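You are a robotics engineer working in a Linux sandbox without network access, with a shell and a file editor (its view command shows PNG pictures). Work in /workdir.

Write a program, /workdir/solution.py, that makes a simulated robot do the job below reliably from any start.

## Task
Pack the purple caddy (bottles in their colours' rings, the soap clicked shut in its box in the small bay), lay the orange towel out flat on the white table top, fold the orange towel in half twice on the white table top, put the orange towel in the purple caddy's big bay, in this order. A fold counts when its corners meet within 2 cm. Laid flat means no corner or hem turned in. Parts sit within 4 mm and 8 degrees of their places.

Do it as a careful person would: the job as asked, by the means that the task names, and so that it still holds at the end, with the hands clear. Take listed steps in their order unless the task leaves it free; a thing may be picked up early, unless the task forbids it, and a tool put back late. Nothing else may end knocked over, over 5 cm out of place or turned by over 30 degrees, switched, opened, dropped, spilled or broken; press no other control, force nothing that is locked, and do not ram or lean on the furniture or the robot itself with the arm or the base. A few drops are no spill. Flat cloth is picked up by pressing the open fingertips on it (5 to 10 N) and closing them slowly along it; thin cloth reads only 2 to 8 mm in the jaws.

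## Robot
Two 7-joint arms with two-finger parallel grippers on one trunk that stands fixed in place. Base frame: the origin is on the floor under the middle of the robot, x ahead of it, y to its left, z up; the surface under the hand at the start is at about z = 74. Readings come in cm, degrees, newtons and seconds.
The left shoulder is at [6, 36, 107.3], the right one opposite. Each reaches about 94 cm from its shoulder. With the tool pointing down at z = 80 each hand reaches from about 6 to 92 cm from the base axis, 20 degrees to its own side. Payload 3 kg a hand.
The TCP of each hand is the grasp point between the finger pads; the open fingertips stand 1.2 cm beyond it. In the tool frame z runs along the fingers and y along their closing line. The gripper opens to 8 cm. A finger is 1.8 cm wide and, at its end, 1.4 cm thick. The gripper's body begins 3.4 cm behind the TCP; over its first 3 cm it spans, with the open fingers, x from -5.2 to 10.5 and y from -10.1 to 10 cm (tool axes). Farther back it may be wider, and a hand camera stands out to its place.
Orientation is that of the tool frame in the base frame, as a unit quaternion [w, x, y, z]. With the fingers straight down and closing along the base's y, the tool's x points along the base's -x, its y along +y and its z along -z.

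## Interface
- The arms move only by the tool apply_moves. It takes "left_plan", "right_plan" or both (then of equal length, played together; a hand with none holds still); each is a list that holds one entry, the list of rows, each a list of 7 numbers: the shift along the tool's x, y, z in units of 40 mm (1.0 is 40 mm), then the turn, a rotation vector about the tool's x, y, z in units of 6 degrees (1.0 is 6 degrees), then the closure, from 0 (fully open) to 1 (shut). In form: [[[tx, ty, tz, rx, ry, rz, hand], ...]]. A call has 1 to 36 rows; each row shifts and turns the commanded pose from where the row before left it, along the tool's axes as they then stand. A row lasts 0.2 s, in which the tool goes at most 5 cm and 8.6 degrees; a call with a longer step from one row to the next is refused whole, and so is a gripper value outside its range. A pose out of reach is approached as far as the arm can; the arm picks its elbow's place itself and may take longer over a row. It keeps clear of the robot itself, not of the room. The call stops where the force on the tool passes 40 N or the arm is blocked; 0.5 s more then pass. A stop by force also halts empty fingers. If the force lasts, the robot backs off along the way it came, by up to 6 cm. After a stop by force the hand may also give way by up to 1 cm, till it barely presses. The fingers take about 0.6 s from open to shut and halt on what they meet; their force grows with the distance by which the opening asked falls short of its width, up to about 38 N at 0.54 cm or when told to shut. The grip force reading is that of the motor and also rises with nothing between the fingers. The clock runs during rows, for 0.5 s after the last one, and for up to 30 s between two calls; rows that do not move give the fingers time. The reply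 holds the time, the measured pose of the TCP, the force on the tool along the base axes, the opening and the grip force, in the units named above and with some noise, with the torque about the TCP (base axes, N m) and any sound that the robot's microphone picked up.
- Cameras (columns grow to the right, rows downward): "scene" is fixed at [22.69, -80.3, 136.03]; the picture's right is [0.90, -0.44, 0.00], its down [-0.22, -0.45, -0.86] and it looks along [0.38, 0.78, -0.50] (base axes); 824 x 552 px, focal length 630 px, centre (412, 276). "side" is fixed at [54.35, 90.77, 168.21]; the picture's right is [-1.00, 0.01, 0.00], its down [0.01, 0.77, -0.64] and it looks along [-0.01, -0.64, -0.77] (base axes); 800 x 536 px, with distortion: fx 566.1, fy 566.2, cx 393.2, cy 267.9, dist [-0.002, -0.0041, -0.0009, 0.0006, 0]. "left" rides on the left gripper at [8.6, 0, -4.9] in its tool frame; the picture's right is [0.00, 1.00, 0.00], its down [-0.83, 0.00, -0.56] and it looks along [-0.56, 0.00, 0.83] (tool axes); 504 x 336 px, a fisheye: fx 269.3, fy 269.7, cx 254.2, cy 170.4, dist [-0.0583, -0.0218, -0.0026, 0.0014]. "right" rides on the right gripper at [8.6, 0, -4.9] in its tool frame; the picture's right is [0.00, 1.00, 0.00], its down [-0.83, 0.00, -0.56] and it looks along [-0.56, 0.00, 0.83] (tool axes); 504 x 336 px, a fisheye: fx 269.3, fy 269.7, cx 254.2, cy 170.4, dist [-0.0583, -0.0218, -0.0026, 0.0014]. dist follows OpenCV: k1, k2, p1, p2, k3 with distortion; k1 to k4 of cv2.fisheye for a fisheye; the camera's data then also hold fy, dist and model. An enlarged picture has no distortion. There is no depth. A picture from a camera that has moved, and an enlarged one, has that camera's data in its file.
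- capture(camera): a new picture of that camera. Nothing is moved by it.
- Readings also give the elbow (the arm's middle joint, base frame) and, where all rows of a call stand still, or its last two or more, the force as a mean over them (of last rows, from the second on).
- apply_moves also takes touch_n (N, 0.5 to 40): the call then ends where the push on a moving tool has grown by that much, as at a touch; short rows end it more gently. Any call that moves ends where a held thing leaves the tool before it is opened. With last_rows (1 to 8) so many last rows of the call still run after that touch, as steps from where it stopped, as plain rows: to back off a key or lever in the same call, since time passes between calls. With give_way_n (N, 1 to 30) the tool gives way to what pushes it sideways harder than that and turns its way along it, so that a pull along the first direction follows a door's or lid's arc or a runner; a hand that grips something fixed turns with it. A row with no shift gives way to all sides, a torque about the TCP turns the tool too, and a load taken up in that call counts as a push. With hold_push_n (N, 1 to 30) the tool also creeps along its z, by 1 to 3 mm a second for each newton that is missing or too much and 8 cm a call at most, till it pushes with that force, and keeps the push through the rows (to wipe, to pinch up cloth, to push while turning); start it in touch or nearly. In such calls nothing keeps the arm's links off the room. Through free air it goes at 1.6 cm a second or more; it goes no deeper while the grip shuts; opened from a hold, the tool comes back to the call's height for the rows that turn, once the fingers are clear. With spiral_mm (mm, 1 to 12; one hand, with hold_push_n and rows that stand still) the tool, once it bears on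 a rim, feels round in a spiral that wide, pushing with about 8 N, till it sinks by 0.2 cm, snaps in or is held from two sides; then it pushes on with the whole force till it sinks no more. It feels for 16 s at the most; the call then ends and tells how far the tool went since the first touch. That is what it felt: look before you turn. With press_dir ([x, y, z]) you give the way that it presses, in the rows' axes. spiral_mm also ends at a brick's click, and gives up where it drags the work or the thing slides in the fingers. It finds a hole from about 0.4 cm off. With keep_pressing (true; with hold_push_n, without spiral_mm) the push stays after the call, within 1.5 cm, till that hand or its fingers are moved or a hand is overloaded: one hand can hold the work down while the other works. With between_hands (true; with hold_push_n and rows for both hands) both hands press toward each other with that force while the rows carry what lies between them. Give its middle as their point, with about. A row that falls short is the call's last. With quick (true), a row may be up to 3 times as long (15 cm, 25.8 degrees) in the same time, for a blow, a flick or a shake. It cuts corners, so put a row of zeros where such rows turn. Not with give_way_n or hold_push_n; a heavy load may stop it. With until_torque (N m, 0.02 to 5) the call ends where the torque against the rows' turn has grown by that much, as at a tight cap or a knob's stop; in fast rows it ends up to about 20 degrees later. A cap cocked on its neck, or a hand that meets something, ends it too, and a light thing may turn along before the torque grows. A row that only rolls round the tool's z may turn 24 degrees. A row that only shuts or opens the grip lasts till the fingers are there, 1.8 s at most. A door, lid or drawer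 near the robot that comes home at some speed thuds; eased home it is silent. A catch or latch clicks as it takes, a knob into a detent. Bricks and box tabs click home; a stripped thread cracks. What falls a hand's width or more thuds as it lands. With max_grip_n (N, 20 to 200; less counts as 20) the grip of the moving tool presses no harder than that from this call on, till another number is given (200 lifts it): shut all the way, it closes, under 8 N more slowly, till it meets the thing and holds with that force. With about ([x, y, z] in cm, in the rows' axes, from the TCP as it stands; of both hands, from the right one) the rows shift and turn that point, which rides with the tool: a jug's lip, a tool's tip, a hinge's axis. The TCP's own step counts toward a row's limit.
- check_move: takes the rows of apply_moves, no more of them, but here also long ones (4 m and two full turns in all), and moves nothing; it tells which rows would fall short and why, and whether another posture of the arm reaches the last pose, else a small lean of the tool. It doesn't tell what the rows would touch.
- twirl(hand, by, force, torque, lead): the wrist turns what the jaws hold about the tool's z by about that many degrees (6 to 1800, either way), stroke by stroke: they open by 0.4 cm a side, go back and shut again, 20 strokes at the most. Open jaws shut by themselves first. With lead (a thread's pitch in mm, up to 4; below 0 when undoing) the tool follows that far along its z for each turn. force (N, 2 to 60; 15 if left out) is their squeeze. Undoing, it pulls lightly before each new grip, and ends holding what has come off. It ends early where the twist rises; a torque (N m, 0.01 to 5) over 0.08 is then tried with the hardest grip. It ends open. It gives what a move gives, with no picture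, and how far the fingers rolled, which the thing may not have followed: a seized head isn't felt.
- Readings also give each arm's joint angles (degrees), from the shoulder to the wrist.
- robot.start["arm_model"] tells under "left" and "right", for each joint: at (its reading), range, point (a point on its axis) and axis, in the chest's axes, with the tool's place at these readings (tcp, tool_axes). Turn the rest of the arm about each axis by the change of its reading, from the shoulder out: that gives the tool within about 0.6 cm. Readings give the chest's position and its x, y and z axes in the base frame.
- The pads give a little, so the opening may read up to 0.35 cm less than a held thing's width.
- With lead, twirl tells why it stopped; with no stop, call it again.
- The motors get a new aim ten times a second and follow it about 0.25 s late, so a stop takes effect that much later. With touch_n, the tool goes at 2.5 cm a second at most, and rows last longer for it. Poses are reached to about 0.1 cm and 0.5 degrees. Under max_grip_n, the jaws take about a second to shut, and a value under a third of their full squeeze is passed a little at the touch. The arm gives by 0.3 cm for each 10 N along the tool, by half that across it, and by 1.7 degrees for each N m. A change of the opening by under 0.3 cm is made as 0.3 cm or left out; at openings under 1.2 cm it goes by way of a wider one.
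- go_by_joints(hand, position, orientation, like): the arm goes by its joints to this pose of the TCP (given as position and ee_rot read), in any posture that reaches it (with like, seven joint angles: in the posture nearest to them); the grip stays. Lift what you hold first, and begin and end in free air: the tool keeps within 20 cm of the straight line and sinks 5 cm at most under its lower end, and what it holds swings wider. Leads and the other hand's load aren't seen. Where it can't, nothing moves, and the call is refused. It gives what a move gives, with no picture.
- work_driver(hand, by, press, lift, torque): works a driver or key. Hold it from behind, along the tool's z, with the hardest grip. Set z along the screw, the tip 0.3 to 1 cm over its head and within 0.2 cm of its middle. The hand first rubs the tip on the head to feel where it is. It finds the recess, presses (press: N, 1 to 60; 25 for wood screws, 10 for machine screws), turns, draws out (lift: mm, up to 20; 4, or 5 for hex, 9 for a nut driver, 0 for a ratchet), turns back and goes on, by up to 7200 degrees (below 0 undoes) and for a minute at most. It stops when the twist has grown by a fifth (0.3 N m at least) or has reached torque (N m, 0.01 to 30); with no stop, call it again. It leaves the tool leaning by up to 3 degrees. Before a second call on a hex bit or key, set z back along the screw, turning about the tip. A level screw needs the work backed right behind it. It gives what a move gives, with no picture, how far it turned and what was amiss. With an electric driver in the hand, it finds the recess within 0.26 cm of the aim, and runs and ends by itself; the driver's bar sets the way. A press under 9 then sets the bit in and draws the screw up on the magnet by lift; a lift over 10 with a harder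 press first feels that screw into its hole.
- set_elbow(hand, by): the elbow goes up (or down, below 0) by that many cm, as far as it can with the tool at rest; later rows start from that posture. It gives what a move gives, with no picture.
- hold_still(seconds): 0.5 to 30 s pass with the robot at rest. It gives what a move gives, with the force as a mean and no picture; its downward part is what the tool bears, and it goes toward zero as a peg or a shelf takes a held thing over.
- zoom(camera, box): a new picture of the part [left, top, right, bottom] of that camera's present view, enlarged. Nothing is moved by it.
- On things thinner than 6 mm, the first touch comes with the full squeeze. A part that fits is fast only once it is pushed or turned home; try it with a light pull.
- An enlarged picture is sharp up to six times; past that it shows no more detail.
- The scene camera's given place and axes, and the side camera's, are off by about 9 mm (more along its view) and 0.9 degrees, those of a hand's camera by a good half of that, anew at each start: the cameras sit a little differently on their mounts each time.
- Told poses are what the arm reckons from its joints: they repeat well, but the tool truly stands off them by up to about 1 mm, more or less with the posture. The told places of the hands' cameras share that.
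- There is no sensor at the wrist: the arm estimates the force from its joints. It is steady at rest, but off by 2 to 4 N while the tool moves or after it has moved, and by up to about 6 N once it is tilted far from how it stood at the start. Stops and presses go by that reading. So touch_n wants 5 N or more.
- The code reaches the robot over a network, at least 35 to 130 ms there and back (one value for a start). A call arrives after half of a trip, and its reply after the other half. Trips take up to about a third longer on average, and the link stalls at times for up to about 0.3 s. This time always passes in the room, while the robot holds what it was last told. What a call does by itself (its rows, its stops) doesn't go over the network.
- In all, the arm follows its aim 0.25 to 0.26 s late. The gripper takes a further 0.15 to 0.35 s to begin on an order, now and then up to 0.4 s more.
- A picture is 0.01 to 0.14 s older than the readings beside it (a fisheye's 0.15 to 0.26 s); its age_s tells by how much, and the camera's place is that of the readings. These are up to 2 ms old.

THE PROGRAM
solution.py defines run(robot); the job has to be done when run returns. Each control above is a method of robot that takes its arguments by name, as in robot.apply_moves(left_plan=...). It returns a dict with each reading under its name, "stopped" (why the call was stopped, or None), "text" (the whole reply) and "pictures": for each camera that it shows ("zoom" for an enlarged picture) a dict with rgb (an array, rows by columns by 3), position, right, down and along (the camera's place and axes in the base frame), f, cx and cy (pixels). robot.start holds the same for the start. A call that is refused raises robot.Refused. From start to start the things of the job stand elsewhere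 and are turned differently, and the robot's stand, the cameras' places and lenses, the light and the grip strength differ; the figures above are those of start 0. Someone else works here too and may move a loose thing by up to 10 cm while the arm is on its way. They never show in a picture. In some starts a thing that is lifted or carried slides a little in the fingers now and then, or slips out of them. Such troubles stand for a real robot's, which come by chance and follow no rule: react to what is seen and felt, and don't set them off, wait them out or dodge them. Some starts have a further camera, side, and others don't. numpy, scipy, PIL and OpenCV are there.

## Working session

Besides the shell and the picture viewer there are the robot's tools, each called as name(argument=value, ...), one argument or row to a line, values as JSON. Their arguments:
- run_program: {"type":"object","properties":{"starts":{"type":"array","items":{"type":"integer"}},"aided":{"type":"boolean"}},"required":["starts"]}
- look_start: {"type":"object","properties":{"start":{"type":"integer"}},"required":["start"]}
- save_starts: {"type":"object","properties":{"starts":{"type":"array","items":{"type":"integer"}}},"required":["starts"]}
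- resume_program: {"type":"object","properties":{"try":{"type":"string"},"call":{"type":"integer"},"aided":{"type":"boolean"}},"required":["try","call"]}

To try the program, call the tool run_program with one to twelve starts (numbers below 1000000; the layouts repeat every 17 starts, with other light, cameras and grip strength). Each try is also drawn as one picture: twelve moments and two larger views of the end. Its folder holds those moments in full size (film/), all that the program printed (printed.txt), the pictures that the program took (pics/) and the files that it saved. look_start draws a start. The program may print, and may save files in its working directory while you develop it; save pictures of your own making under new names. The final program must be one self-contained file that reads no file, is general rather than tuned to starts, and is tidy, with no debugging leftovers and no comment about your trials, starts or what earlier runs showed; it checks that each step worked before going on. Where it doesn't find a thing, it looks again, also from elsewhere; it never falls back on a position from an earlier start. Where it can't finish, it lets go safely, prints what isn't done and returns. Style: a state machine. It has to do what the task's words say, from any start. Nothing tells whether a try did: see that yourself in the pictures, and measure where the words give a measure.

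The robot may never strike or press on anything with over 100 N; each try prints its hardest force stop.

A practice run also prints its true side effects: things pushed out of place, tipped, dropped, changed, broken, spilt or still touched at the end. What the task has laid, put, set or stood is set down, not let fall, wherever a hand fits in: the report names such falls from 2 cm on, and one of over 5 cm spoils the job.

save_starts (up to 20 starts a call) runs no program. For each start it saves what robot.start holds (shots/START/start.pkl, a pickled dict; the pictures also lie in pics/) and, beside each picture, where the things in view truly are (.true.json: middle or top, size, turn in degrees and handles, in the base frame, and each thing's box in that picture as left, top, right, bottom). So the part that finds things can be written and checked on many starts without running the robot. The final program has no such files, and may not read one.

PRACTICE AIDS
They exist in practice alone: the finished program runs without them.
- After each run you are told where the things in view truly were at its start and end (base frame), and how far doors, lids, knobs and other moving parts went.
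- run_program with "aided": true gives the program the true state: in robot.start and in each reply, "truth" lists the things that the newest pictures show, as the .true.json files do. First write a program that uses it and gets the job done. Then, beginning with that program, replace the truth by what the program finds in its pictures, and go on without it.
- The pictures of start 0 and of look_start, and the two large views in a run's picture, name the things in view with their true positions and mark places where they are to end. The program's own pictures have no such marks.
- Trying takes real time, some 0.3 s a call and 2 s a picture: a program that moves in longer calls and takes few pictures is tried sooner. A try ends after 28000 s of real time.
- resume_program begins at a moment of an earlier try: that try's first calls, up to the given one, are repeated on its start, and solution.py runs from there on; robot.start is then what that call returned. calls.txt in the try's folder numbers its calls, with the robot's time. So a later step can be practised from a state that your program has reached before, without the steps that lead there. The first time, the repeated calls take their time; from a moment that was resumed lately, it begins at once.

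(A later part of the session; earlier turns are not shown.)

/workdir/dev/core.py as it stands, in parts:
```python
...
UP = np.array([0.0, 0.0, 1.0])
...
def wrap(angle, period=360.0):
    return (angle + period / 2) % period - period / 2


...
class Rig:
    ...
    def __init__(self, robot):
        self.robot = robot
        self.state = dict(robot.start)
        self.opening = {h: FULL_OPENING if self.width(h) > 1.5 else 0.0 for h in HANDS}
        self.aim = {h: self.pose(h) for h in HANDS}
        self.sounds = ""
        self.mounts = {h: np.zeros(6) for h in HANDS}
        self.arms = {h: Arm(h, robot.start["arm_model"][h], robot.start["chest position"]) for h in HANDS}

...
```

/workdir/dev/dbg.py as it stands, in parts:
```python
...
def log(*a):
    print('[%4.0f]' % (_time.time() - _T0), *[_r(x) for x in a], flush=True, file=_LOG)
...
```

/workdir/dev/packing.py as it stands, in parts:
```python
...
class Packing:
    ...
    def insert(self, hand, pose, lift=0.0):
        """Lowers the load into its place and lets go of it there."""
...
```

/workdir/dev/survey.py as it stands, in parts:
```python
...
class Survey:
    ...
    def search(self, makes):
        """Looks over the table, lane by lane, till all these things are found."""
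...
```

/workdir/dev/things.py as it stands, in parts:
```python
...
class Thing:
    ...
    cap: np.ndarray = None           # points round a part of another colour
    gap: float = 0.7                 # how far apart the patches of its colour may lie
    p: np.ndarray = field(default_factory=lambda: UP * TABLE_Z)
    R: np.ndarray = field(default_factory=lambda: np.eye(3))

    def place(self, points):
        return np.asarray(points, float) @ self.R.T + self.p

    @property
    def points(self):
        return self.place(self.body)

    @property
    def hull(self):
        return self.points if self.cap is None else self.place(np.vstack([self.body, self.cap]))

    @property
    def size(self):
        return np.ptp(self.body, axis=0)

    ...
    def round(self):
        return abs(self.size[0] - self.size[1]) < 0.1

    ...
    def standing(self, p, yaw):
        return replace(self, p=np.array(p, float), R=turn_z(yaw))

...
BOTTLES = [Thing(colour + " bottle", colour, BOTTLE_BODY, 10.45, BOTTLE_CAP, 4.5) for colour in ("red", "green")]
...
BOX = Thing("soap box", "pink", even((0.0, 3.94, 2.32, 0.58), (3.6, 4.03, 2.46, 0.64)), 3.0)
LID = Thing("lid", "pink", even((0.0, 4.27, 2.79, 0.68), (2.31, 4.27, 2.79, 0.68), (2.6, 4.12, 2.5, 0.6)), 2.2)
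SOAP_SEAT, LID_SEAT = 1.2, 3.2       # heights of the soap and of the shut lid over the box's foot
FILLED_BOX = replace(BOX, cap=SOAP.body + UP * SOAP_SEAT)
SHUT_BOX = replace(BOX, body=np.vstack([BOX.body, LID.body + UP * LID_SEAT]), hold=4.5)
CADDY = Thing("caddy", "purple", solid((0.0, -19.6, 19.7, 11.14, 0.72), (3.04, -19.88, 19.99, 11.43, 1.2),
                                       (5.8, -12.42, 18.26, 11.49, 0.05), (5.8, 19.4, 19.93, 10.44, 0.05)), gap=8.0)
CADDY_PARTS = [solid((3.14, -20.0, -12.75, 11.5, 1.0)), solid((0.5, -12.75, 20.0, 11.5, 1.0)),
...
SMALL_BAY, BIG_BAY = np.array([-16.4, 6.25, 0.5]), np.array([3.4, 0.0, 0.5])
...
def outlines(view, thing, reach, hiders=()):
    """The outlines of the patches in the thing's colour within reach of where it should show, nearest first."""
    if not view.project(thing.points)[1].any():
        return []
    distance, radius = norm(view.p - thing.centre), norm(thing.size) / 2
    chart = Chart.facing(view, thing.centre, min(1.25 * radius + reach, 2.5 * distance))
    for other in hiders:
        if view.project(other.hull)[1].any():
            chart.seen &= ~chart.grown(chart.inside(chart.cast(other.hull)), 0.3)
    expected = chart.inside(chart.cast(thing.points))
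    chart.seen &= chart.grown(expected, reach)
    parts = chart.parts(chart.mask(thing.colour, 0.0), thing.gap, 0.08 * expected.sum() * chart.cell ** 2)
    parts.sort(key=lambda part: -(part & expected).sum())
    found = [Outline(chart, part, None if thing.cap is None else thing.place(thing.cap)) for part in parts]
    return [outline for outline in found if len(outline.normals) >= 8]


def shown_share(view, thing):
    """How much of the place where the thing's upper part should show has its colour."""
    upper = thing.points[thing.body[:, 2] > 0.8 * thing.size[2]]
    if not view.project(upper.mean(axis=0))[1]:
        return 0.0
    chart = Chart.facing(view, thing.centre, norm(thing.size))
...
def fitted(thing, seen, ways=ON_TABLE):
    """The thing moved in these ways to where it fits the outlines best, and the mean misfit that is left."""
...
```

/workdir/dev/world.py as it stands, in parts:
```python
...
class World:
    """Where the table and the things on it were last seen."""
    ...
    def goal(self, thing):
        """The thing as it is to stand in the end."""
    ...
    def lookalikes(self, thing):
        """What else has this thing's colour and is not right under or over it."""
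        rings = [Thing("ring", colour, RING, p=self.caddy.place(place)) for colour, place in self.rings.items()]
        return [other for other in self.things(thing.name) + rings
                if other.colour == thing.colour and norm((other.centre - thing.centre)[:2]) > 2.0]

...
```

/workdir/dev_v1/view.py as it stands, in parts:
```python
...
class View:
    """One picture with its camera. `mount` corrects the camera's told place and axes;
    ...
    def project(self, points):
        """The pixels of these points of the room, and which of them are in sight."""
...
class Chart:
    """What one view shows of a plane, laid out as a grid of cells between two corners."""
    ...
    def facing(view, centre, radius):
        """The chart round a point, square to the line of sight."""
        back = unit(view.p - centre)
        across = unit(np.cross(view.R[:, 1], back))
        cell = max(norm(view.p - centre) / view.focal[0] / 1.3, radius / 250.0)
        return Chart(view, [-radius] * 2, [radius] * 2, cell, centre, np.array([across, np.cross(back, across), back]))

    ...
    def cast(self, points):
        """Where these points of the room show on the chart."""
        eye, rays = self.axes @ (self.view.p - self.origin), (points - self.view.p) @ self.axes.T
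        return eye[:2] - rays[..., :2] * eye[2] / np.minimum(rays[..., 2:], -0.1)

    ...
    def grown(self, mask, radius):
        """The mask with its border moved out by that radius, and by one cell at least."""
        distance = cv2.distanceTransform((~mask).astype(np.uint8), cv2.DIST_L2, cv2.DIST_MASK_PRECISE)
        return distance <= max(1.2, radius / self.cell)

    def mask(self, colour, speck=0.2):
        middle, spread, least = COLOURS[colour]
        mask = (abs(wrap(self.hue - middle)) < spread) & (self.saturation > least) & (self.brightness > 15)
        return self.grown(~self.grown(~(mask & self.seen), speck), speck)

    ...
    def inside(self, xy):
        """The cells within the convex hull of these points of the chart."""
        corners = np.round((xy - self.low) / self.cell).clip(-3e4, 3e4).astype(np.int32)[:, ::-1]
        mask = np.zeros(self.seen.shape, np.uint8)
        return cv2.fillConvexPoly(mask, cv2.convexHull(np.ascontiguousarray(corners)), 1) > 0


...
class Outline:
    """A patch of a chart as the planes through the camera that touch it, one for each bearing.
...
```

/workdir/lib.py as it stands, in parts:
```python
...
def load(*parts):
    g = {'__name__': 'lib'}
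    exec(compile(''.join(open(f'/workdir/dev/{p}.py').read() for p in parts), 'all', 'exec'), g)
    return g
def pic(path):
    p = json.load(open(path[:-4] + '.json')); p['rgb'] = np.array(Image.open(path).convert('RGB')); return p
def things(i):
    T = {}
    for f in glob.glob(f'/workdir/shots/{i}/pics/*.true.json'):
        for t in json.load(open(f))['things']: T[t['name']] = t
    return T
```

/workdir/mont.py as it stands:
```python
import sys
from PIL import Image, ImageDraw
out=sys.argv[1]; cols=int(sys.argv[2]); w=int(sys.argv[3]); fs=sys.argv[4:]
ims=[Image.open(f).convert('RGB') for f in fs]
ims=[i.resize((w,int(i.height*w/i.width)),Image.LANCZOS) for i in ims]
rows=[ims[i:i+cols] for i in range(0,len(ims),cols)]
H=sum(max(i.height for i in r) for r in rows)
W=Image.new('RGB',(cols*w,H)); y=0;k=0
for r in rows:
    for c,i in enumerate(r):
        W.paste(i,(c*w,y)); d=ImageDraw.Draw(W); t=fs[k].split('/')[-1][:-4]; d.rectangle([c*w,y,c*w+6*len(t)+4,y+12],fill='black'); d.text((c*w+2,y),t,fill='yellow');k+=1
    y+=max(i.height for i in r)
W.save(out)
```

```bash
cd /workdir && cat lib.py build.sh; ls runs/038_start35/pics | tail -30; grep -n "capture" runs/038_start35/calls.txt | sed -n 14,30p; cat runs/038_start35/log.txt | head -12 | cut -c1-200
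```

```text
import json, glob, pickle, numpy as np
from PIL import Image
def load(*parts):
    g = {'__name__': 'lib'}
    exec(compile(''.join(open(f'/workdir/dev/{p}.py').read() for p in parts), 'all', 'exec'), g)
    return g
def pic(path):
    p = json.load(open(path[:-4] + '.json')); p['rgb'] = np.array(Image.open(path).convert('RGB')); return p
def things(i):
    T = {}
    for f in glob.glob(f'/workdir/shots/{i}/pics/*.true.json'):
        for t in json.load(open(f))['things']: T[t['name']] = t
    return T
#!/bin/bash
# usage: build.sh part...   (development build with logging)
cd /workdir; f=""; for p in "$@"; do f="$f dev/$p.py"; done
cat $f > solution.py && python3 -m py_compile solution.py && wc -l solution.py
258_right.json
258_right.png
272_right.json
272_right.png
275_right.json
275_right.png
278_right.json
278_right.png
279_scene.json
279_scene.png
282_right.json
282_right.png
285_right.json
285_right.png
292_left.json
292_left.png
295_left.json
295_left.png
296_scene.json
296_scene.png
302_right.json
302_right.png
317_right.json
317_right.png
320_right.json
320_right.png
323_right.json
323_right.png
324_scene.json
324_scene.png
63:63 134.3 s capture
72:72 152.3 s capture
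81:81 164.7 s capture
87:87 178.4 s capture
95:95 190.6 s capture
104:104 202.4 s capture
109:109 218.5 s capture
115:115 228.9 s capture
125:125 245.3 s capture
131:131 256.5 s capture
149:149 298.0 s capture
152:152 305.5 s capture
155:155 311.4 s capture
156:156 311.9 s capture
159:159 319.3 s capture
162:162 323.6 s capture
168:168 337.0 s capture
[  13]   caddy [57.94, -39.71, 74.0] -0.14 rings 0.19
[  13]   caddy [57.94, -39.71, 74.0] -0.14 rings 0.96
[  13]   caddy [57.94, -39.71, 74.0] 179.86 rings 0.0
[  13]   caddy [57.94, -39.71, 74.0] 179.86 rings 0.0
[  14]   found yellow [[[79.26, 26.55, 74.0], 26.32, 0.1]]
[  14]   found pink [[[64.01, 24.59, 74.0], -58.1, 0.3], [[44.64, 15.31, 74.0], 47.47, 0.16]]
[  14]   found green [[[43.23, 24.76, 74.0], 8.85, 0.31]]
[  15]   found red [[[54.46, 26.25, 74.0], 2.1, 0.24]]
[  33] mount right [0.04, -0.1, 0.67, 0.13, -0.51, -0.57] misfit 0.03 [5, 1, 2, 2, 1, 1]
[  50] mount left [0.2, -0.51, -0.91, 0.17, 0.33, 0.13] misfit 0.05 [2, 4, 5, 5, 4, 5]
[  51] table [-24.47, -13.49] [45.13, 79.01] {'red': array([-16.37,  -8.02,   0.5 ]), 'green': array([-16.38,  -1.87,   0.5 ])}
[  51]    error caddy survey [0.09, -0.08, 0.0] yaw 0.02 true tilt 0 at [58.0, -40.0, 76.9]
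```

```bash
cd /workdir && python3 mont.py /tmp/m.png 2 750 runs/038_start35/pics/{149,152,155}_right.png runs/038_start35/pics/156_scene.png
```

```text
Traceback (most recent call last):
  File "/workdir/mont.py", line 4, in <module>
    ims=[Image.open(f).convert('RGB') for f in fs]
         ~~~~~~~~~~^^^
FileNotFoundError: [Errno 2] No such file or directory: 'runs/038_start35/pics/149_right.png'
```

View /tmp/m.png

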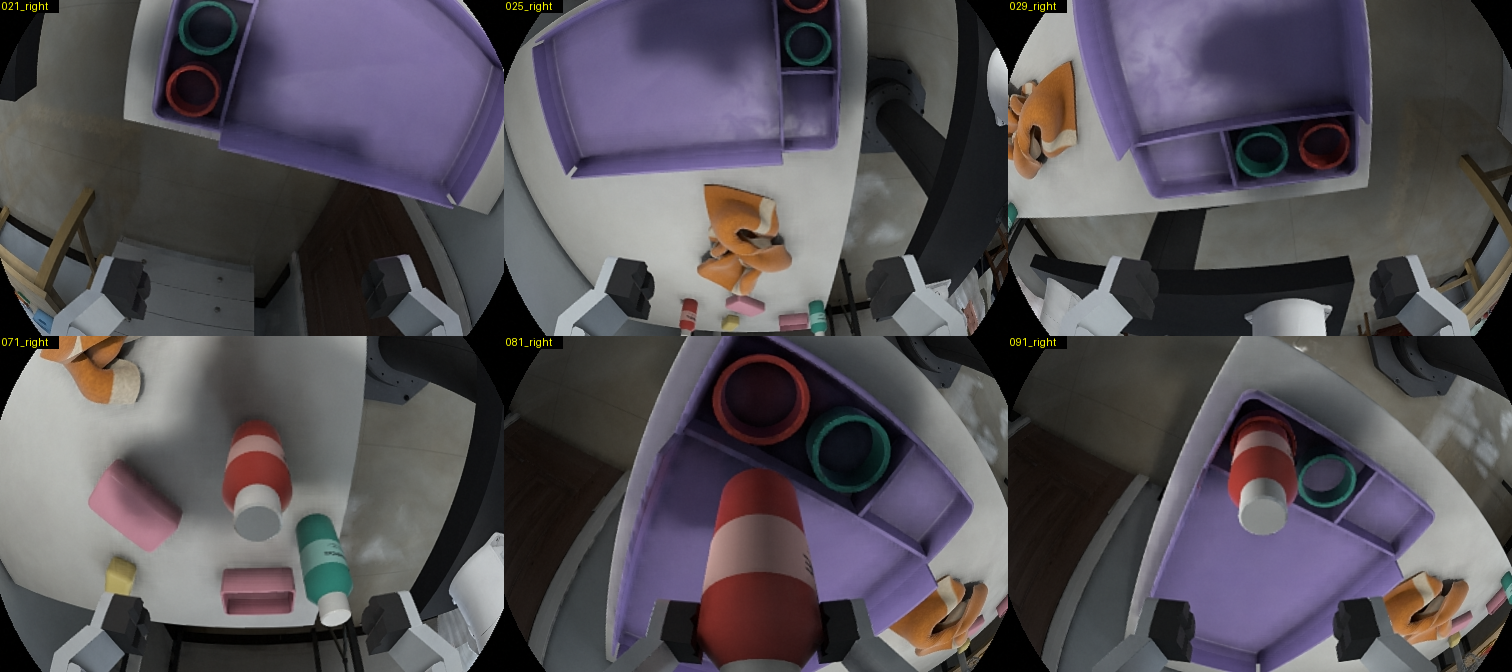

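```bash
cd /workdir && ls runs/038_start35/pics/*.png | xargs -n1 basename | tr '\n' ' '
```

```text
000_left.png 000_right.png 000_scene.png 000_side.png 003_left.png 007_left.png 011_right.png 014_right.png 021_right.png 025_right.png 029_right.png 037_left.png 041_left.png 045_left.png 055_right.png 066_right.png 077_right.png 081_right.png 092_right.png 102_right.png 109_left.png 119_left.png 129_left.png 135_left.png 142_left.png 153_left.png 160_left.png 180_right.png 184_right.png 187_right.png 188_scene.png 191_right.png 194_right.png 201_left.png 204_left.png 205_scene.png 211_right.png 227_right.png 231_right.png 234_right.png 235_scene.png 238_right.png 241_right.png 248_left.png 251_left.png 252_scene.png 258_right.png 272_right.png 275_right.png 278_right.png 279_scene.png 282_right.png 285_right.png 292_left.png 295_left.png 296_scene.png 302_right.png 317_right.png 320_right.png 323_right.png 324_scene.png 
```

```bash
cd /workdir && python3 mont.py /tmp/m.png 3 600 runs/038_start35/pics/{180,184,187}_right.png runs/038_start49/pics/$(ls runs/038_start49/pics | grep png | sed -n 30p) 2>&1 | tail -1; ls runs/038_start49/pics/*.png | xargs -n1 basename | tr '\n' ' '
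```

```text
000_left.png 000_right.png 000_scene.png 000_side.png 003_left.png 007_left.png 011_right.png 014_right.png 021_right.png 025_right.png 029_right.png 037_left.png 041_left.png 045_left.png 054_right.png 065_right.png 076_right.png 080_right.png 091_right.png 101_right.png 109_left.png 118_left.png 128_left.png 131_left.png 140_left.png 152_left.png 159_left.png 178_right.png 198_right.png 201_right.png 205_right.png 206_scene.png 209_right.png 212_right.png 219_left.png 224_left.png 231_right.png 234_right.png 238_right.png 239_scene.png 243_right.png 261_right.png 265_right.png 268_right.png 269_scene.png 272_right.png 275_right.png 282_left.png 285_left.png 291_right.png 294_right.png 298_right.png 299_scene.png 303_right.png 321_right.png 324_right.png 327_right.png 328_scene.png 331_right.png 334_right.png 340_left.png 343_left.png 350_right.png 353_right.png 356_right.png 357_scene.png 361_right.png 378_right.png 381_right.png 384_right.png 385_scene.png 
```

View /tmp/m.png

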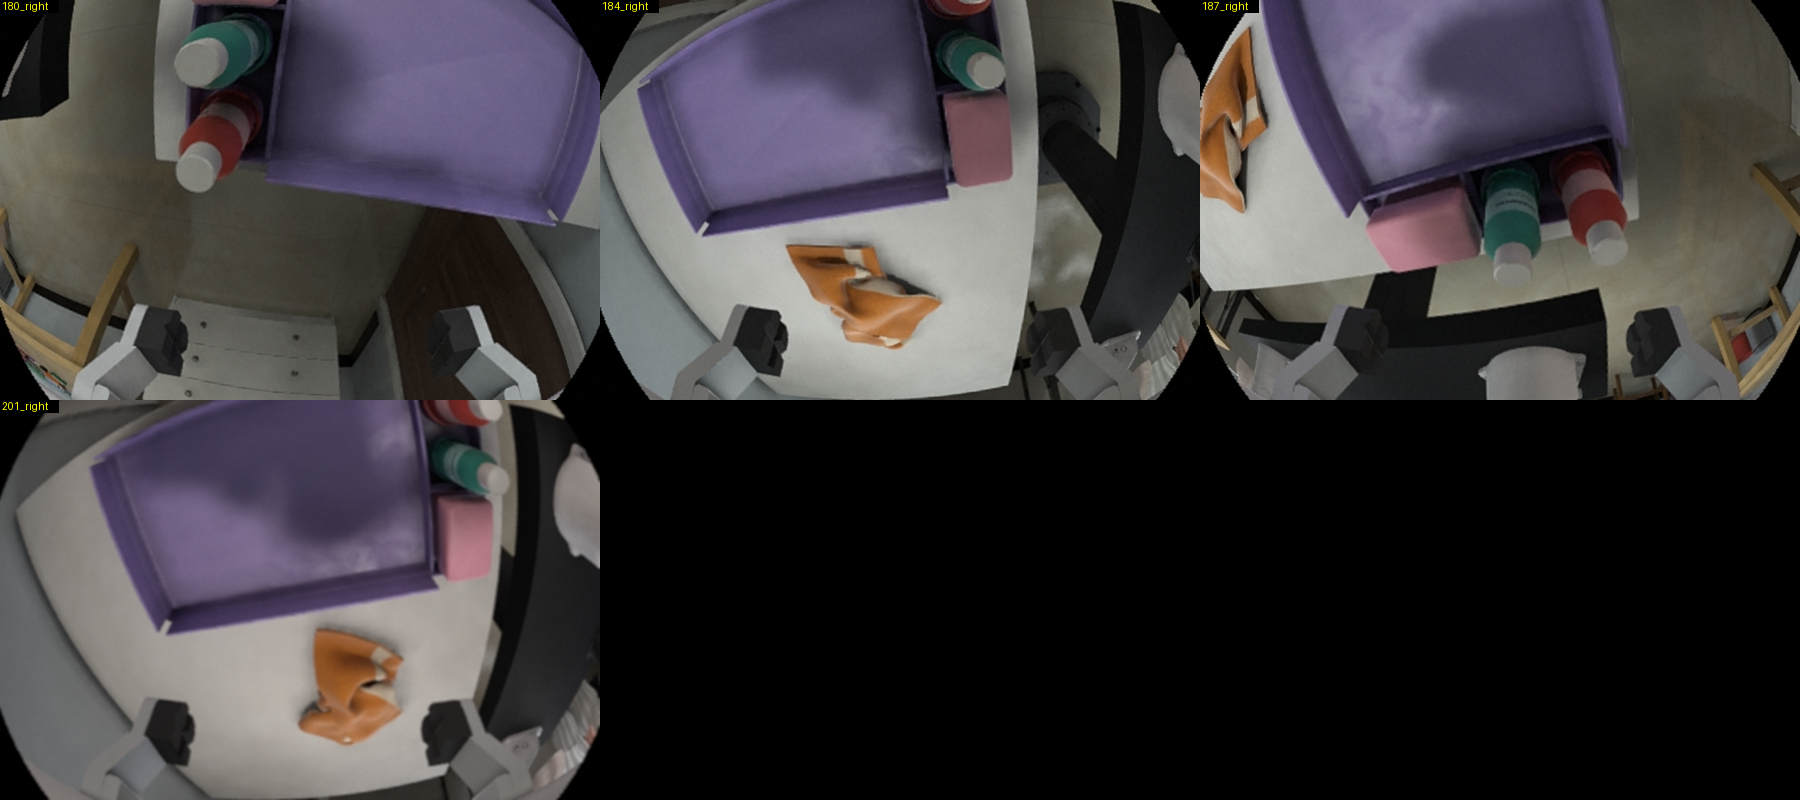

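```bash
cd /workdir && python3 - <<'E'
import re
p='dev/things.py'; s=open(p).read()
s=s.replace('''    @property
    def size(self):
        return np.ptp(self.body, axis=0)
''','''    @property
    def size(self):
        return np.append(np.ptp(self.body[:, :2], axis=0), self.body[:, 2].max())
''')
s=s.replace('''hold=4.5)
CADDY =''','''hold=4.5)
BOX_IN_BAY = replace(SHUT_BOX, body=np.maximum(SHUT_BOX.body, [-np.inf, -np.inf, 2.9]))     # the bay hides its foot
CADDY =''')
old=s[s.index('    for other in hiders:\n        if view.project(other.hull)'):s.index('    return [outline for outline in found if len')]
new='''    expected = chart.inside(chart.cast(thing.points))
    covers = [] if thing.cap is None else [thing.place(thing.cap)]
    for other in hiders:
        if view.project(other.hull)[1].any():
            hidden = chart.inside(chart.cast(other.hull))
            chart.seen &= ~chart.grown(hidden, 0.3)
            if other.colour != thing.colour and (hidden & expected).any():
                covers.append(other.hull)
    chart.seen &= chart.grown(expected, reach)
    parts = chart.parts(chart.mask(thing.colour, 0.0), thing.gap, 0.08 * expected.sum() * chart.cell ** 2)
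    parts.sort(key=lambda part: -(part & expected).sum())
    found = [Outline(chart, part, np.vstack(covers) if covers else None) for part in parts]
'''
s=s.replace(old,new)
open(p,'w').write(s)
E
cat > /tmp/t7.py <<'E'
import sys,re,glob,os,json; sys.path.insert(0,'/workdir')
from lib import *
g=load('core','view','things','plan','world','hands','survey','packing','dbg'); globals().update(g)
g['log']=lambda *a: None
LAY=[(58,-20),(58,-40),(53,-35),(73,-45),(58,-40),(58,-40),(68,-30),(63,-25),(63,-35),(58,-25),(48,-50),(53,-35),(63,-35),(58,-40),(53,-30),(48,-40),(53,-35)]
for d in sorted(glob.glob('/workdir/runs/038_start*')):
    s=int(d.split('start')[1]); L=open(d+'/log.txt').read()
    m=np.array(eval(re.search(r'mount right (\[.*?\])',L).group(1)))
    rings=eval(re.search(r"(\{'red'.*\})",L).group(1).replace('array','np.array'))
    fs=sorted(glob.glob(d+'/pics/*_right.png'))
    # inspection triples: third view has the tool at z 95
    W=World(); W.caddy=CADDY.standing([*LAY[s%17],74],0.); W.rings=rings
    W.packed={b.name:b for b in BOTTLES}; W.loose={BOX.name:W.goal(SHUT_BOX)}
    zs=[round(pic(f)['position'][2]) for f in fs]
    for k in range(6,len(fs)-2):
        if zs[k:k+3]==[101,107,100]:
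            views=[View(pic(f),m,8.0) for f in fs[k:k+3]]
            seen=[o for v in views for o in outlines(v,W.caddy,2.5,W.things())[:1]]
            c,mis=fitted(W.caddy,seen)
            b=W.goal(BOX_IN_BAY); sb=[o for v in views for o in outlines(v,b,2.0,W.lookalikes(b))[:1]]
            f,bm=fitted(b,sb)
            print(s,os.path.basename(fs[k])[:3],[len(o.normals) for o in seen],round(mis,2),np.round((c.p-W.caddy.p)[:2],2),round(c.yaw,2),'| box',round(bm,2),np.round((f.p-b.p)[:2],2),'|',[np.round([shown_share(v,W.goal(t)) for v in views],2).tolist() for t in BOTTLES])
E
python3 /tmp/t7.py; grep -h "true box" runs/038_start*/log.txt | cut -c1-100
```

```text
11 190 [10, 23] 0.05 [0.03 0.04] 0.29 | box 0.12 [ 0.26 -0.45] | [[0.98, 0.0, 0.92], [1.0, 0.9, 0.97]]
11 238 [10, 23] 0.05 [0.08 0.08] 0.18 | box 0.13 [ 0.42 -0.05] | [[0.98, 0.0, 0.9], [1.0, 0.95, 0.97]]
14 212 [10, 11] 0.03 [ 0.11 -0.06] 0.09 | box 0.14 [ 0.37 -0.4 ] | [[1.0, 0.98, 1.0], [0.99, 0.98, 0.98]]
20 243 [9, 21] 0.03 [ 0.07 -0.01] 0.07 | box 0.1 [ 0.14 -0.01] | [[0.93, 0.0, 0.94], [0.99, 0.89, 0.98]]
20 290 [9, 21] 0.05 [ 0.03 -0.01] 0.03 | box 0.1 [ 0.24 -0.2 ] | [[0.95, 0.0, 0.94], [1.0, 0.9, 0.98]]
34 219 [9, 10] 0.05 [-0.36  0.11] -0.72 | box 0.09 [ 0.06 -0.01] | [[0.93, 0.93, 0.93], [0.98, 0.93, 0.95]]
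34 295 [9, 10] 0.04 [-0.38  0.05] -0.67 | box 0.09 [0.03 0.32] | [[0.91, 0.93, 0.93], [0.98, 0.92, 0.95]]
35 180 [16, 22] 0.34 [ 1.94 -3.85] 17.15 | box 0.11 [ 0.01 -0.62] | [[0.95, 0.0, 0.92], [0.98, 0.94, 0.93]]
35 227 [9, 22] 0.04 [ 0.16 -0.05] 0.43 | box 0.11 [0.13 0.02] | [[0.96, 0.0, 0.91], [0.98, 0.92, 0.92]]
35 272 [9, 22] 0.04 [ 0.12 -0.05] 0.28 | box 0.11 [ 0.18 -0.14] | [[0.96, 0.0, 0.92], [0.97, 0.89, 0.93]]
35 317 [9, 22] 0.03 [ 0.09 -0.09] 0.4 | box 0.12 [ 0.22 -0.04] | [[0.96, 0.0, 0.91], [0.97, 0.92, 0.93]]
4 211 [9, 22] 0.04 [-0.07 -0.08] 0.4 | box 0.15 [-0.1  -0.05] | [[0.99, 0.0, 0.93], [1.0, 0.86, 0.95]]
40 252 [10] 0.02 [-0.11 -0.02] 0.43 | box 0.1 [0.19 0.08] | [[0.96, 0.79, 0.97], [0.97, 0.93, 0.97]]
40 300 [10] 0.01 [-0.14  0.01] 0.4 | box 0.09 [ 0.1  -0.16] | [[0.96, 0.81, 0.96], [0.96, 0.92, 0.97]]
40 346 [10] 0.01 [-0.12 -0.03] 0.45 | box 0.08 [ 0.13 -0.12] | [[0.95, 0.78, 0.96], [0.97, 0.9, 0.97]]
42 188 [10, 10] 0.04 [ 0.18 -0.18] 0.43 | box 0.09 [0.3  0.01] | [[0.95, 0.0, 0.98], [0.94, 0.97, 0.98]]
42 238 [10, 10] 0.03 [ 0.12 -0.24] 0.48 | box 0.12 [0.02 0.28] | [[0.95, 0.0, 0.98], [0.95, 0.97, 0.97]]
42 283 [10, 10] 0.03 [ 0.04 -0.24] 0.41 | box 0.1 [0.14 0.23] | [[0.95, 0.0, 0.97], [0.94, 0.94, 0.99]]
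42 310 [10, 10] 0.03 [ 0.11 -0.22] 0.48 | box 0.11 [0.17 0.21] | [[0.94, 0.0, 0.98], [0.95, 0.94, 0.98]]
42 354 [11, 10] 0.04 [ 0.08 -0.32] 0.81 | box 0.11 [0.14 0.3 ] | [[0.94, 0.0, 0.98], [0.95, 0.94, 0.97]]
44 090 [] nan [0. 0.] 0.0 | box nan [0. 0.] | [[0.0, 0.0, 0.0], [0.0, 0.0, 0.0]]
44 259 [12, 23] 0.03 [ 0.03 -0.02] -0.09 | box 0.19 [-0.06 -0.01] | [[0.96, 0.0, 0.98], [0.96, 0.96, 1.0]]
44 289 [22, 13] 0.02 [-0.04 -0.  ] -0.19 | box 0.17 [-0.03  0.12] | [[1.0, 0.89, 0.98], [0.0, 0.98, 0.92]]
46 175 [10, 9] 0.01 [0.16 0.28] -0.5 | box 0.14 [ 0.12 -0.1 ] | [[0.98, 0.89, 1.0], [0.9, 0.93, 0.96]]
49 198 [11, 24] 0.03 [ 0.09 -0.03] 0.34 | box 0.18 [ 0.2  -0.05] | [[0.98, 0.98, 1.0], [0.92, 0.9, 0.99]]
49 231 [37, 10] 0.02 [-0.01  0.  ] 0.08 | box 0.19 [ 0.32 -0.02] | [[0.0, 0.96, 0.99], [0.0, 0.96, 1.0]]
49 261 [11, 24] 0.03 [0.08 0.02] 0.13 | box 0.17 [ 0.28 -0.18] | [[0.98, 0.99, 1.0], [0.9, 0.9, 0.97]]
49 291 [36, 10] 0.02 [-0.01  0.01] 0.04 | box 0.19 [ 0.46 -0.22] | [[0.0, 0.96, 0.99], [0.0, 0.95, 1.0]]
49 321 [11, 24] 0.03 [0.11 0.05] -0.12 | box 0.16 [ 0.41 -0.  ] | [[0.98, 0.98, 1.0], [0.9, 0.9, 0.98]]
49 350 [36, 10] 0.02 [-0.01 -0.01] 0.05 | box 0.19 [0.45 0.1 ] | [[0.0, 0.95, 0.99], [0.0, 0.96, 1.0]]
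49 378 [11, 24] 0.03 [0.1  0.03] 0.14 | box 0.18 [0.35 0.18] | [[0.98, 0.98, 0.99], [0.91, 0.9, 1.0]]
5 177 [9, 15] 0.02 [-0.02 -0.24] 0.57 | box 0.11 [ 0.09 -0.15] | [[0.94, 0.0, 0.97], [0.98, 0.96, 0.98]]
5 208 [28, 10] 0.02 [-0.07 -0.16] 0.44 | box 0.11 [-0.02 -0.17] | [[0.0, 0.94, 0.96], [0.0, 0.97, 0.98]]
5 236 [9, 22] 0.02 [-0.   -0.21] 0.79 | box 0.11 [0.12 0.1 ] | [[0.96, 0.0, 0.97], [0.98, 0.98, 0.99]]
5 263 [9, 22] 0.02 [ 0.03 -0.15] 0.49 | box 0.1 [ 0.19 -0.21] | [[0.96, 0.0, 0.97], [0.98, 0.98, 0.98]]
[ 286]    true box [36.7, -28.6, 76.3] goal [36.68, -28.81, 74.5]
[ 342]    true box [56.7, -38.9, 76.3] goal [56.7, -38.79, 74.5]
[ 266]    true box [41.6, -33.8, 76.3] goal [41.59, -33.88, 74.5]
[ 343]    true box [46.7, -28.5, 76.3] goal [46.76, -28.72, 74.5]
[ 293]    true box [41.6, -33.6, 76.3] goal [41.59, -33.94, 74.5]
[ 326]    true box [41.7, -33.9, 76.3] goal [41.6, -33.88, 74.5]all:580: RuntimeWarning: Mean of empty slice.
numpy/_core/_methods.py:144: RuntimeWarning: invalid value encountered in scalar divide
  ret = ret.dtype.type(ret / rcount)
```

```bash
cd /workdir && grep -B4 "SETBACK the soap box is not" runs/038_start{46,44,34}/log.txt | cut -c1-210 | head -30; grep -h "follow soap box" runs/038_start{35,14,42,49}/log.txt | tail -12
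```

```text
runs/038_start46/log.txt-[ 236]    error soap box review [0.35, 0.05, 0.0] yaw -0.41 true tilt 0 at [46.5, -28.7, 76.3]
runs/038_start46/log.txt-[ 236] take soap box right score 4.99 [46.85, -28.65, 79.0] -90.41 [0.0, 0.0] -> [46.85, -28.65, 79.0] -90.41 [0.0, 0.0]
runs/038_start46/log.txt-[ 245]    follow soap box whole 1.0 misfit 0.24 moved [-0.22, -0.2, 0.0]
runs/038_start46/log.txt-[ 245]    follow soap box whole 1.0 misfit 0.24 moved [-0.14, -0.2, 0.0]
runs/038_start46/log.txt:[ 245] SETBACK the soap box is not where it was 342.6 r [46.8, -28.64, 86.78] F[0.8, 1.2, 0.5] w7.98 J[-22, 1, 32, 154, -2, 25, 102] heard: snap None
--
runs/038_start46/log.txt-[ 267]    error soap box review [0.32, 0.01, 0.0] yaw -0.23 true tilt 0 at [46.5, -28.7, 76.3]
runs/038_start46/log.txt-[ 267] take soap box right score 4.99 [46.82, -28.69, 79.0] -90.23 [0.0, 0.0] -> [46.82, -28.69, 79.0] -90.23 [0.0, 0.0]
runs/038_start46/log.txt-[ 274]    follow soap box whole 1.0 misfit 0.24 moved [-0.12, -0.17, 0.0]
runs/038_start46/log.txt-[ 274]    follow soap box whole 1.0 misfit 0.23 moved [-0.12, -0.16, 0.0]
runs/038_start46/log.txt:[ 274] SETBACK the soap box is not where it was 388.1 r [46.83, -28.71, 86.74] F[0.9, 1.0, -0.4] w7.98 J[-32, 2, 42, 154, -2, 25, 102] heard: snap None
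--
runs/038_start46/log.txt-[ 293]    error soap box review [0.35, 0.08, 0.0] yaw -0.42 true tilt 0 at [46.5, -28.7, 76.3]
runs/038_start46/log.txt-[ 293] take soap box right score 4.99 [46.85, -28.62, 79.0] -90.42 [0.0, 0.0] -> [46.85, -28.62, 79.0] -90.42 [0.0, 0.0]
runs/038_start46/log.txt-[ 301]    follow soap box whole 1.0 misfit 0.24 moved [-0.14, -0.21, 0.0]
runs/038_start46/log.txt-[ 301]    follow soap box whole 1.0 misfit 0.24 moved [-0.15, -0.22, 0.0]
runs/038_start46/log.txt:[ 301] SETBACK the soap box is not where it was 433.2 r [46.77, -28.68, 86.72] F[0.0, 0.6, 0.5] w7.98 J[-44, 2, 54, 154, -4, 25, 104] heard: snap None
--
runs/038_start44/log.txt-[ 370]    error red bottle review [-0.42, 0.56, 0.98] yaw 0.0 true tilt 0 at [31.5, -58.0, 80.0]
runs/038_start44/log.txt-[ 370] take soap box right score 1.92 [31.78, -43.71, 79.0] -90.36 [0.0, 0.0] -> [31.78, -43.71, 79.0] -90.36 [0.0, 0.0]
runs/038_start44/log.txt-[ 375]    follow soap box whole 1.0 misfit 0.22 moved [-0.12, -0.24, 0.0]
runs/038_start44/log.txt-[ 375]    follow soap box whole 1.0 misfit 0.21 moved [-0.13, -0.24, 0.0]
runs/038_start44/log.txt:[ 375] SETBACK the soap box is not where it was 516.3 r [31.7, -43.66, 86.68] F[0.1, -1.0, -0.5] w7.97 J[-70, -51, 77, 174, 72, 52, 28] heard: snap None
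--
runs/038_start34/log.txt-[ 275]    error soap box review [-0.01, 0.15, 0.0] yaw 0.24 true tilt 0 at [41.6, -13.7, 76.3]
runs/038_start34/log.txt-[ 275] take soap box left score 5.31 [41.59, -13.55, 79.0] -90.76 [0.0, 0.0] -> [41.59, -13.55, 79.0] -90.76 [0.0, 0.0]
runs/038_start34/log.txt-[ 278]    follow soap box whole 1.0 misfit 0.18 moved [0.07, -0.32, 0.0]
runs/038_start34/log.txt-[ 278]    follow soap box whole 1.0 misfit 0.18 moved [0.07, -0.34, 0.0]
runs/038_start34/log.txt:[ 278] SETBACK the soap box is not where it was 376.4 l [41.58, -13.54, 87.02] F[0.6, -0.9, 0.7] w8.0 J[5, 41, 54, 112, -44, 50, -9] heard: snap None
[ 351]    follow soap box whole 1.0 misfit 0.2 moved [-0.02, -0.06, 0.0]
[ 351]    follow soap box whole 1.0 misfit 0.12 moved [-0.05, -0.07, 0.0]
[ 413]    follow soap box whole 1.0 misfit 0.11 moved [-0.01, -0.13, 0.0]
[ 144]    follow soap box whole 0.52 misfit 0.02 moved [-0.15, 0.09, 0.0]
[ 152]    follow soap box whole 1.0 misfit 0.05 moved [0.04, 0.02, 0.0]
[ 166]    follow soap box whole 0.52 misfit 0.02 moved [0.03, -0.01, 0.0]
[ 179]    follow soap box whole 1.0 misfit 0.03 moved [0.07, -0.06, 0.0]
[ 189]    follow soap box whole 1.0 misfit 0.05 moved [-0.04, 0.03, 0.0]
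[ 208]    follow soap box whole 1.0 misfit 0.04 moved [-0.03, -0.16, 0.0]
[ 288]    follow soap box whole 1.0 misfit 0.14 moved [-0.09, 0.06, 0.0]
[ 357]    follow soap box whole 1.0 misfit 0.13 moved [0.01, -0.29, 0.0]
[ 425]    follow soap box whole 1.0 misfit 0.16 moved [0.06, -0.09, 0.0]
```

```bash
cd /workdir && python3 - <<'E'
p='dev/things.py'; s=open(p).read()
old=s[s.index('    expected = chart.inside(chart.cast(thing.points))\n    covers'):s.index('    return [outline for outline in found if len')]
new='''    for other in hiders:
        if view.project(other.hull)[1].any():
            chart.seen &= ~chart.grown(chart.inside(chart.cast(other.hull)), 0.3)
    expected = chart.inside(chart.cast(thing.points))
    chart.seen &= chart.grown(expected, reach)
    parts = chart.parts(chart.mask(thing.colour, 0.0), thing.gap, 0.08 * expected.sum() * chart.cell ** 2)
    parts.sort(key=lambda part: -(part & expected).sum())
    found = [Outline(chart, part, None if thing.cap is None else thing.place(thing.cap)) for part in parts]
'''
s=s.replace(old,new)
s=s.replace("BOX_IN_BAY = replace(SHUT_BOX, body=np.maximum(SHUT_BOX.body, [-np.inf, -np.inf, 2.9]))     # the bay hides its foot\n",
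"BOX_IN_BAY = replace(SHUT_BOX, body=LID.body + UP * LID_SEAT, cap=BOX.body)       # only its lid shows whole\n")
open(p,'w').write(s)
E
cat > /tmp/t7.py <<'E'
import sys,re,glob,os,json; sys.path.insert(0,'/workdir')
from lib import *
g=load('core','view','things','plan','world','hands','survey','packing','dbg'); globals().update(g)
g['log']=lambda *a: None
LAY=[(58,-20),(58,-40),(53,-35),(73,-45),(58,-40),(58,-40),(68,-30),(63,-25),(63,-35),(58,-25),(48,-50),(53,-35),(63,-35),(58,-40),(53,-30),(48,-40),(53,-35)]
for d in sorted(glob.glob('/workdir/runs/038_start*')):
    s=int(d.split('start')[1]); L=open(d+'/log.txt').read()
    m=np.array(eval(re.search(r'mount right (\[.*?\])',L).group(1)))
    rings=eval(re.search(r"(\{'red'.*\})",L).group(1).replace('array','np.array'))
    fs=sorted(glob.glob(d+'/pics/*_right.png'))
    W=World(); W.caddy=CADDY.standing([*LAY[s%17],74],0.); W.rings=rings
    W.packed={b.name:b for b in BOTTLES}; W.loose={BOX.name:W.goal(SHUT_BOX)}
    zs=[round(pic(f)['position'][2]) for f in fs]
    tr=[eval(x) for x in re.findall(r"'soap box': \((\[.*?\])",L)]+[eval(x) for x in re.findall(r"true box (\[.*?\])",L)]
    print('TRUE',s,[np.round(np.array(t[:2])-W.goal(BOX).p[:2],1).tolist() for t in tr if t[2]<77 and abs(t[1]-W.goal(BOX).p[1])<2])
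    for k in range(8,len(fs)-2):
        def fit(vs,B):
            b=W.goal(B); sb=[o for v in vs for o in outlines(v,b,2.0,W.lookalikes(b))[:1]]
            if not sb: return ''
            f,bm=fitted(b,sb); return f"{[len(o.normals) for o in sb]} {bm:.2f} {np.round((f.p-b.p)[:2],2)} {wrap(f.yaw-b.yaw):.1f}"
        if zs[k:k+3]==[101,107,100]:
            views=[View(pic(f),m,8.0) for f in fs[k:k+3]]
            print('  ',os.path.basename(fs[k])[:3],fit(views,BOX_IN_BAY),'|',fit(views,SHUT_BOX))
        if zs[k]==92 and k>14: print('      close',os.path.basename(fs[k])[:3],fit([View(pic(fs[k]),m,8.0)],BOX_IN_BAY))
E
python3 /tmp/t7.py
```

```text
TRUE 11 [[-0.1, -0.1], [0.1, 0.1]]
   190 [30, 16] 0.02 [-0.05 -0.2 ] 0.2 | [48, 37] 0.07 [-0.2  -0.08] 0.4
      close 223 [36] 0.09 [-0.07 -0.2 ] 0.4
   238 [28, 17] 0.03 [0.25 0.09] 0.5 | [48, 38] 0.09 [0.19 0.1 ] 0.5
TRUE 14 [[0.2, -0.2], [0.1, 0.1], [0.1, 0.1]]
   212 [32, 30] 0.07 [ 0.19 -0.27] -0.1 | [48, 48] 0.09 [ 0.15 -0.25] 0.6
TRUE 20 [[0.0, 0.0], [0.1, -0.1]]
   243 [34, 29] 0.04 [0.1  0.04] 0.3 | [48, 48] 0.09 [0.05 0.1 ] -0.1
      close 274 [38] 0.09 [0.08 0.03] -0.2
   290 [8, 35, 29] 0.05 [ 0.2  -0.15] 0.7 | [8, 48, 48] 0.09 [ 0.14 -0.06] 0.3
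TRUE 34 [[0.0, 0.1], [0.0, 0.1], [0.0, 0.4]]
   219 [11, 30, 29] 0.07 [0.05 0.01] -0.5 | [11, 48, 48] 0.11 [-0.07  0.1 ] -1.2
   295 [9, 28, 27] 0.06 [-0.02  0.38] 0.3 | [11, 48, 48] 0.11 [-0.14  0.48] -0.7
TRUE 35 [[-0.1, -0.5], [0.1, 0.1], [0.1, -0.0], [0.1, 0.0]]
   180 [38, 26] 0.07 [-0.05 -0.56] 0.8 | [48, 48] 0.11 [-0.14 -0.46] 0.3
      close 211 [32] 0.05 [ 0.05 -0.59] 1.1
   227 [33, 28] 0.05 [0.06 0.08] -0.2 | [48, 48] 0.09 [-0.04  0.18] -0.1
      close 258 [40] 0.10 [0.25 0.15] -0.5
   272 [34, 28] 0.05 [ 0.12 -0.09] 0.4 | [48, 48] 0.11 [ 0.04 -0.01] 0.1
      close 302 [38] 0.10 [ 0.25 -0.08] -0.5
   317 [34, 28] 0.05 [0.16 0.01] 0.1 | [48, 48] 0.10 [0.09 0.09] 0.1
TRUE 4 [[0.0, -0.0]]
   211 [33, 28] 0.07 [-0.18  0.03] -0.8 | [48, 48] 0.07 [-0.2   0.03] -0.3
TRUE 40 [[0.2, 0.1], [0.1, -0.1], [0.1, -0.1]]
   252 [10, 25, 29] 0.06 [0.16 0.06] 1.7 | [10, 48, 48] 0.12 [0.1  0.16] 2.1
   300 [9, 29, 28] 0.05 [ 0.12 -0.2 ] 1.3 | [9, 48, 48] 0.12 [ 0.02 -0.1 ] 1.0
   346 [10, 29, 28] 0.04 [ 0.1  -0.11] 0.9 | [10, 48, 48] 0.12 [ 0.06 -0.04] 1.3
TRUE 42 [[0.3, 0.1], [0.0, 0.2], [0.1, 0.2], [0.1, 0.4], [0.1, 0.2]]
   188 [32, 29] 0.04 [0.24 0.08] 0.0 | [48, 48] 0.08 [0.18 0.14] -0.1
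      close 219 [35] 0.08 [ 0.27 -0.2 ] -0.5
   238 [32, 28] 0.03 [-0.03  0.35] 0.1 | [48, 48] 0.05 [-0.05  0.35] 0.1
      close 269 [39] 0.19 [-0.05  0.43] 0.8
   283 [32, 28] 0.04 [0.06 0.33] -0.8 | [48, 48] 0.08 [0.01 0.38] -1.0
      close 294 [39] 0.19 [0.06 0.4 ] -0.2
   310 [32, 28] 0.03 [0.1  0.31] -0.4 | [48, 48] 0.06 [0.06 0.33] -0.6
      close 340 [38] 0.09 [0.12 0.07] -0.7
   354 [31, 27] 0.03 [0.07 0.39] -1.4 | [48, 48] 0.06 [0.01 0.44] -1.7
TRUE 44 [[-0.1, -0.0], [-0.1, -0.0]]
   090  | 
   259 [9, 31, 27] 0.10 [-0.16  0.09] -0.9 | [12, 48, 48] 0.12 [-0.14  0.08] -0.5
   289 [28, 8] 0.03 [0.   0.14] 1.8 | [48, 33] 0.27 [-0.08  1.71] -3.9
TRUE 46 [[-0.1, 0.1], [-0.1, 0.1], [-0.1, 0.1], [-0.1, 0.1]]
   175 [10, 33, 28] 0.08 [-0.05  0.14] 0.6 | [10, 48, 48] 0.08 [-0.06  0.12] 1.1
      close 211 [37] 0.24 [0.09 0.37] 1.9
      close 237 [37] 0.23 [0.08 0.34] 1.9
TRUE 49 [[0.1, -0.0], [0.2, -0.1], [0.3, 0.1], [0.2, 0.2]]
   198 [28, 28] 0.12 [0.08 0.05] 0.5 | [48, 48] 0.15 [-0.13  0.19] 0.7
   231 [24] 0.02 [0.11 0.02] 1.9 | [48, 12] 0.27 [0.17 1.3 ] 1.4
      close 243 [41] 0.15 [ 0.16 -0.11] -0.2
   261 [29, 27] 0.12 [ 0.16 -0.09] 0.1 | [48, 48] 0.15 [-0.11  0.11] 1.1
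   291 [25] 0.02 [ 0.21 -0.16] 1.3 | [48, 13] 0.28 [0.29 1.28] 0.9
      close 303 [38] 0.12 [ 0.25 -0.2 ] -0.7
   321 [27, 28] 0.12 [0.23 0.14] 0.6 | [48, 48] 0.15 [-0.06  0.33] 0.5
   350 [25] 0.02 [0.22 0.16] 1.6 | [48, 13] 0.26 [0.29 1.59] 1.5
      close 361 [42] 0.16 [0.17 0.58] -0.4
   378 [26, 28] 0.13 [0.15 0.34] 1.5 | [48, 48] 0.16 [-0.03  0.43] -0.1
TRUE 5 [[0.0, -0.1], [0.0, 0.1], [0.1, -0.1]]
   177 [29, 28] 0.06 [ 0.05 -0.11] 0.6 | [48, 48] 0.11 [-0.15  0.11] 2.8
   208 [29] 0.02 [-0.03 -0.2 ] 0.2 | [48, 24] 0.24 [-0.48  1.24] -0.1
   236 [28, 27] 0.04 [0.07 0.13] 0.3 | [48, 48] 0.11 [-0.03  0.28] 0.7
      close 247 [38] 0.07 [0.11 0.12] -0.3
   263 [32, 28] 0.04 [ 0.16 -0.18] 0.6 | [48, 48] 0.11 [ 0.08 -0.07] 0.7
```

```bash
cd /workdir && cat > /tmp/t8.py <<'E'
import sys,re,glob,os,json; sys.path.insert(0,'/workdir')
from lib import *
g=load('core','view','things','plan','world','hands','survey','packing','dbg'); globals().update(g)
out=[]
for s,n,c in ((46,211,(63,-35)),(42,269,(63,-35)),(49,361,(48,-40)),(49,198,(48,-40)),(49,201,(48,-40)),(49,205,(48,-40))):
    d=f'/workdir/runs/038_start{s}'; L=open(d+'/log.txt').read()
    m=np.array(eval(re.search(r'mount right (\[.*?\])',L).group(1)))
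    v=View(pic(f'{d}/pics/{n}_right.png'),m,8.0)
    b=BOX_IN_BAY.standing(np.r_[c,74]+SMALL_BAY,90.)
    ch=Chart.facing(v,b.centre,9)
    im=ch.rgb.clip(0,255).astype(np.uint8).copy(); mk=ch.mask('pink',0.0)
    im=cv2.resize(im,(400,400)); mk=cv2.resize(mk.astype(np.uint8),(400,400),interpolation=0)
    cv2.drawContours(im,cv2.findContours(mk,cv2.RETR_LIST,1)[0],-1,(255,255,0),1)
    e=cv2.resize(ch.inside(ch.cast(b.points)).astype(np.uint8),(400,400),interpolation=0)
    cv2.drawContours(im,cv2.findContours(e,cv2.RETR_LIST,1)[0],-1,(0,255,255),1)
    out.append(im)
Image.fromarray(np.vstack([np.hstack(out[:3]),np.hstack(out[3:])])).save('/tmp/m.png')
E
python3 /tmp/t8.py
```

```text
(no output)
```

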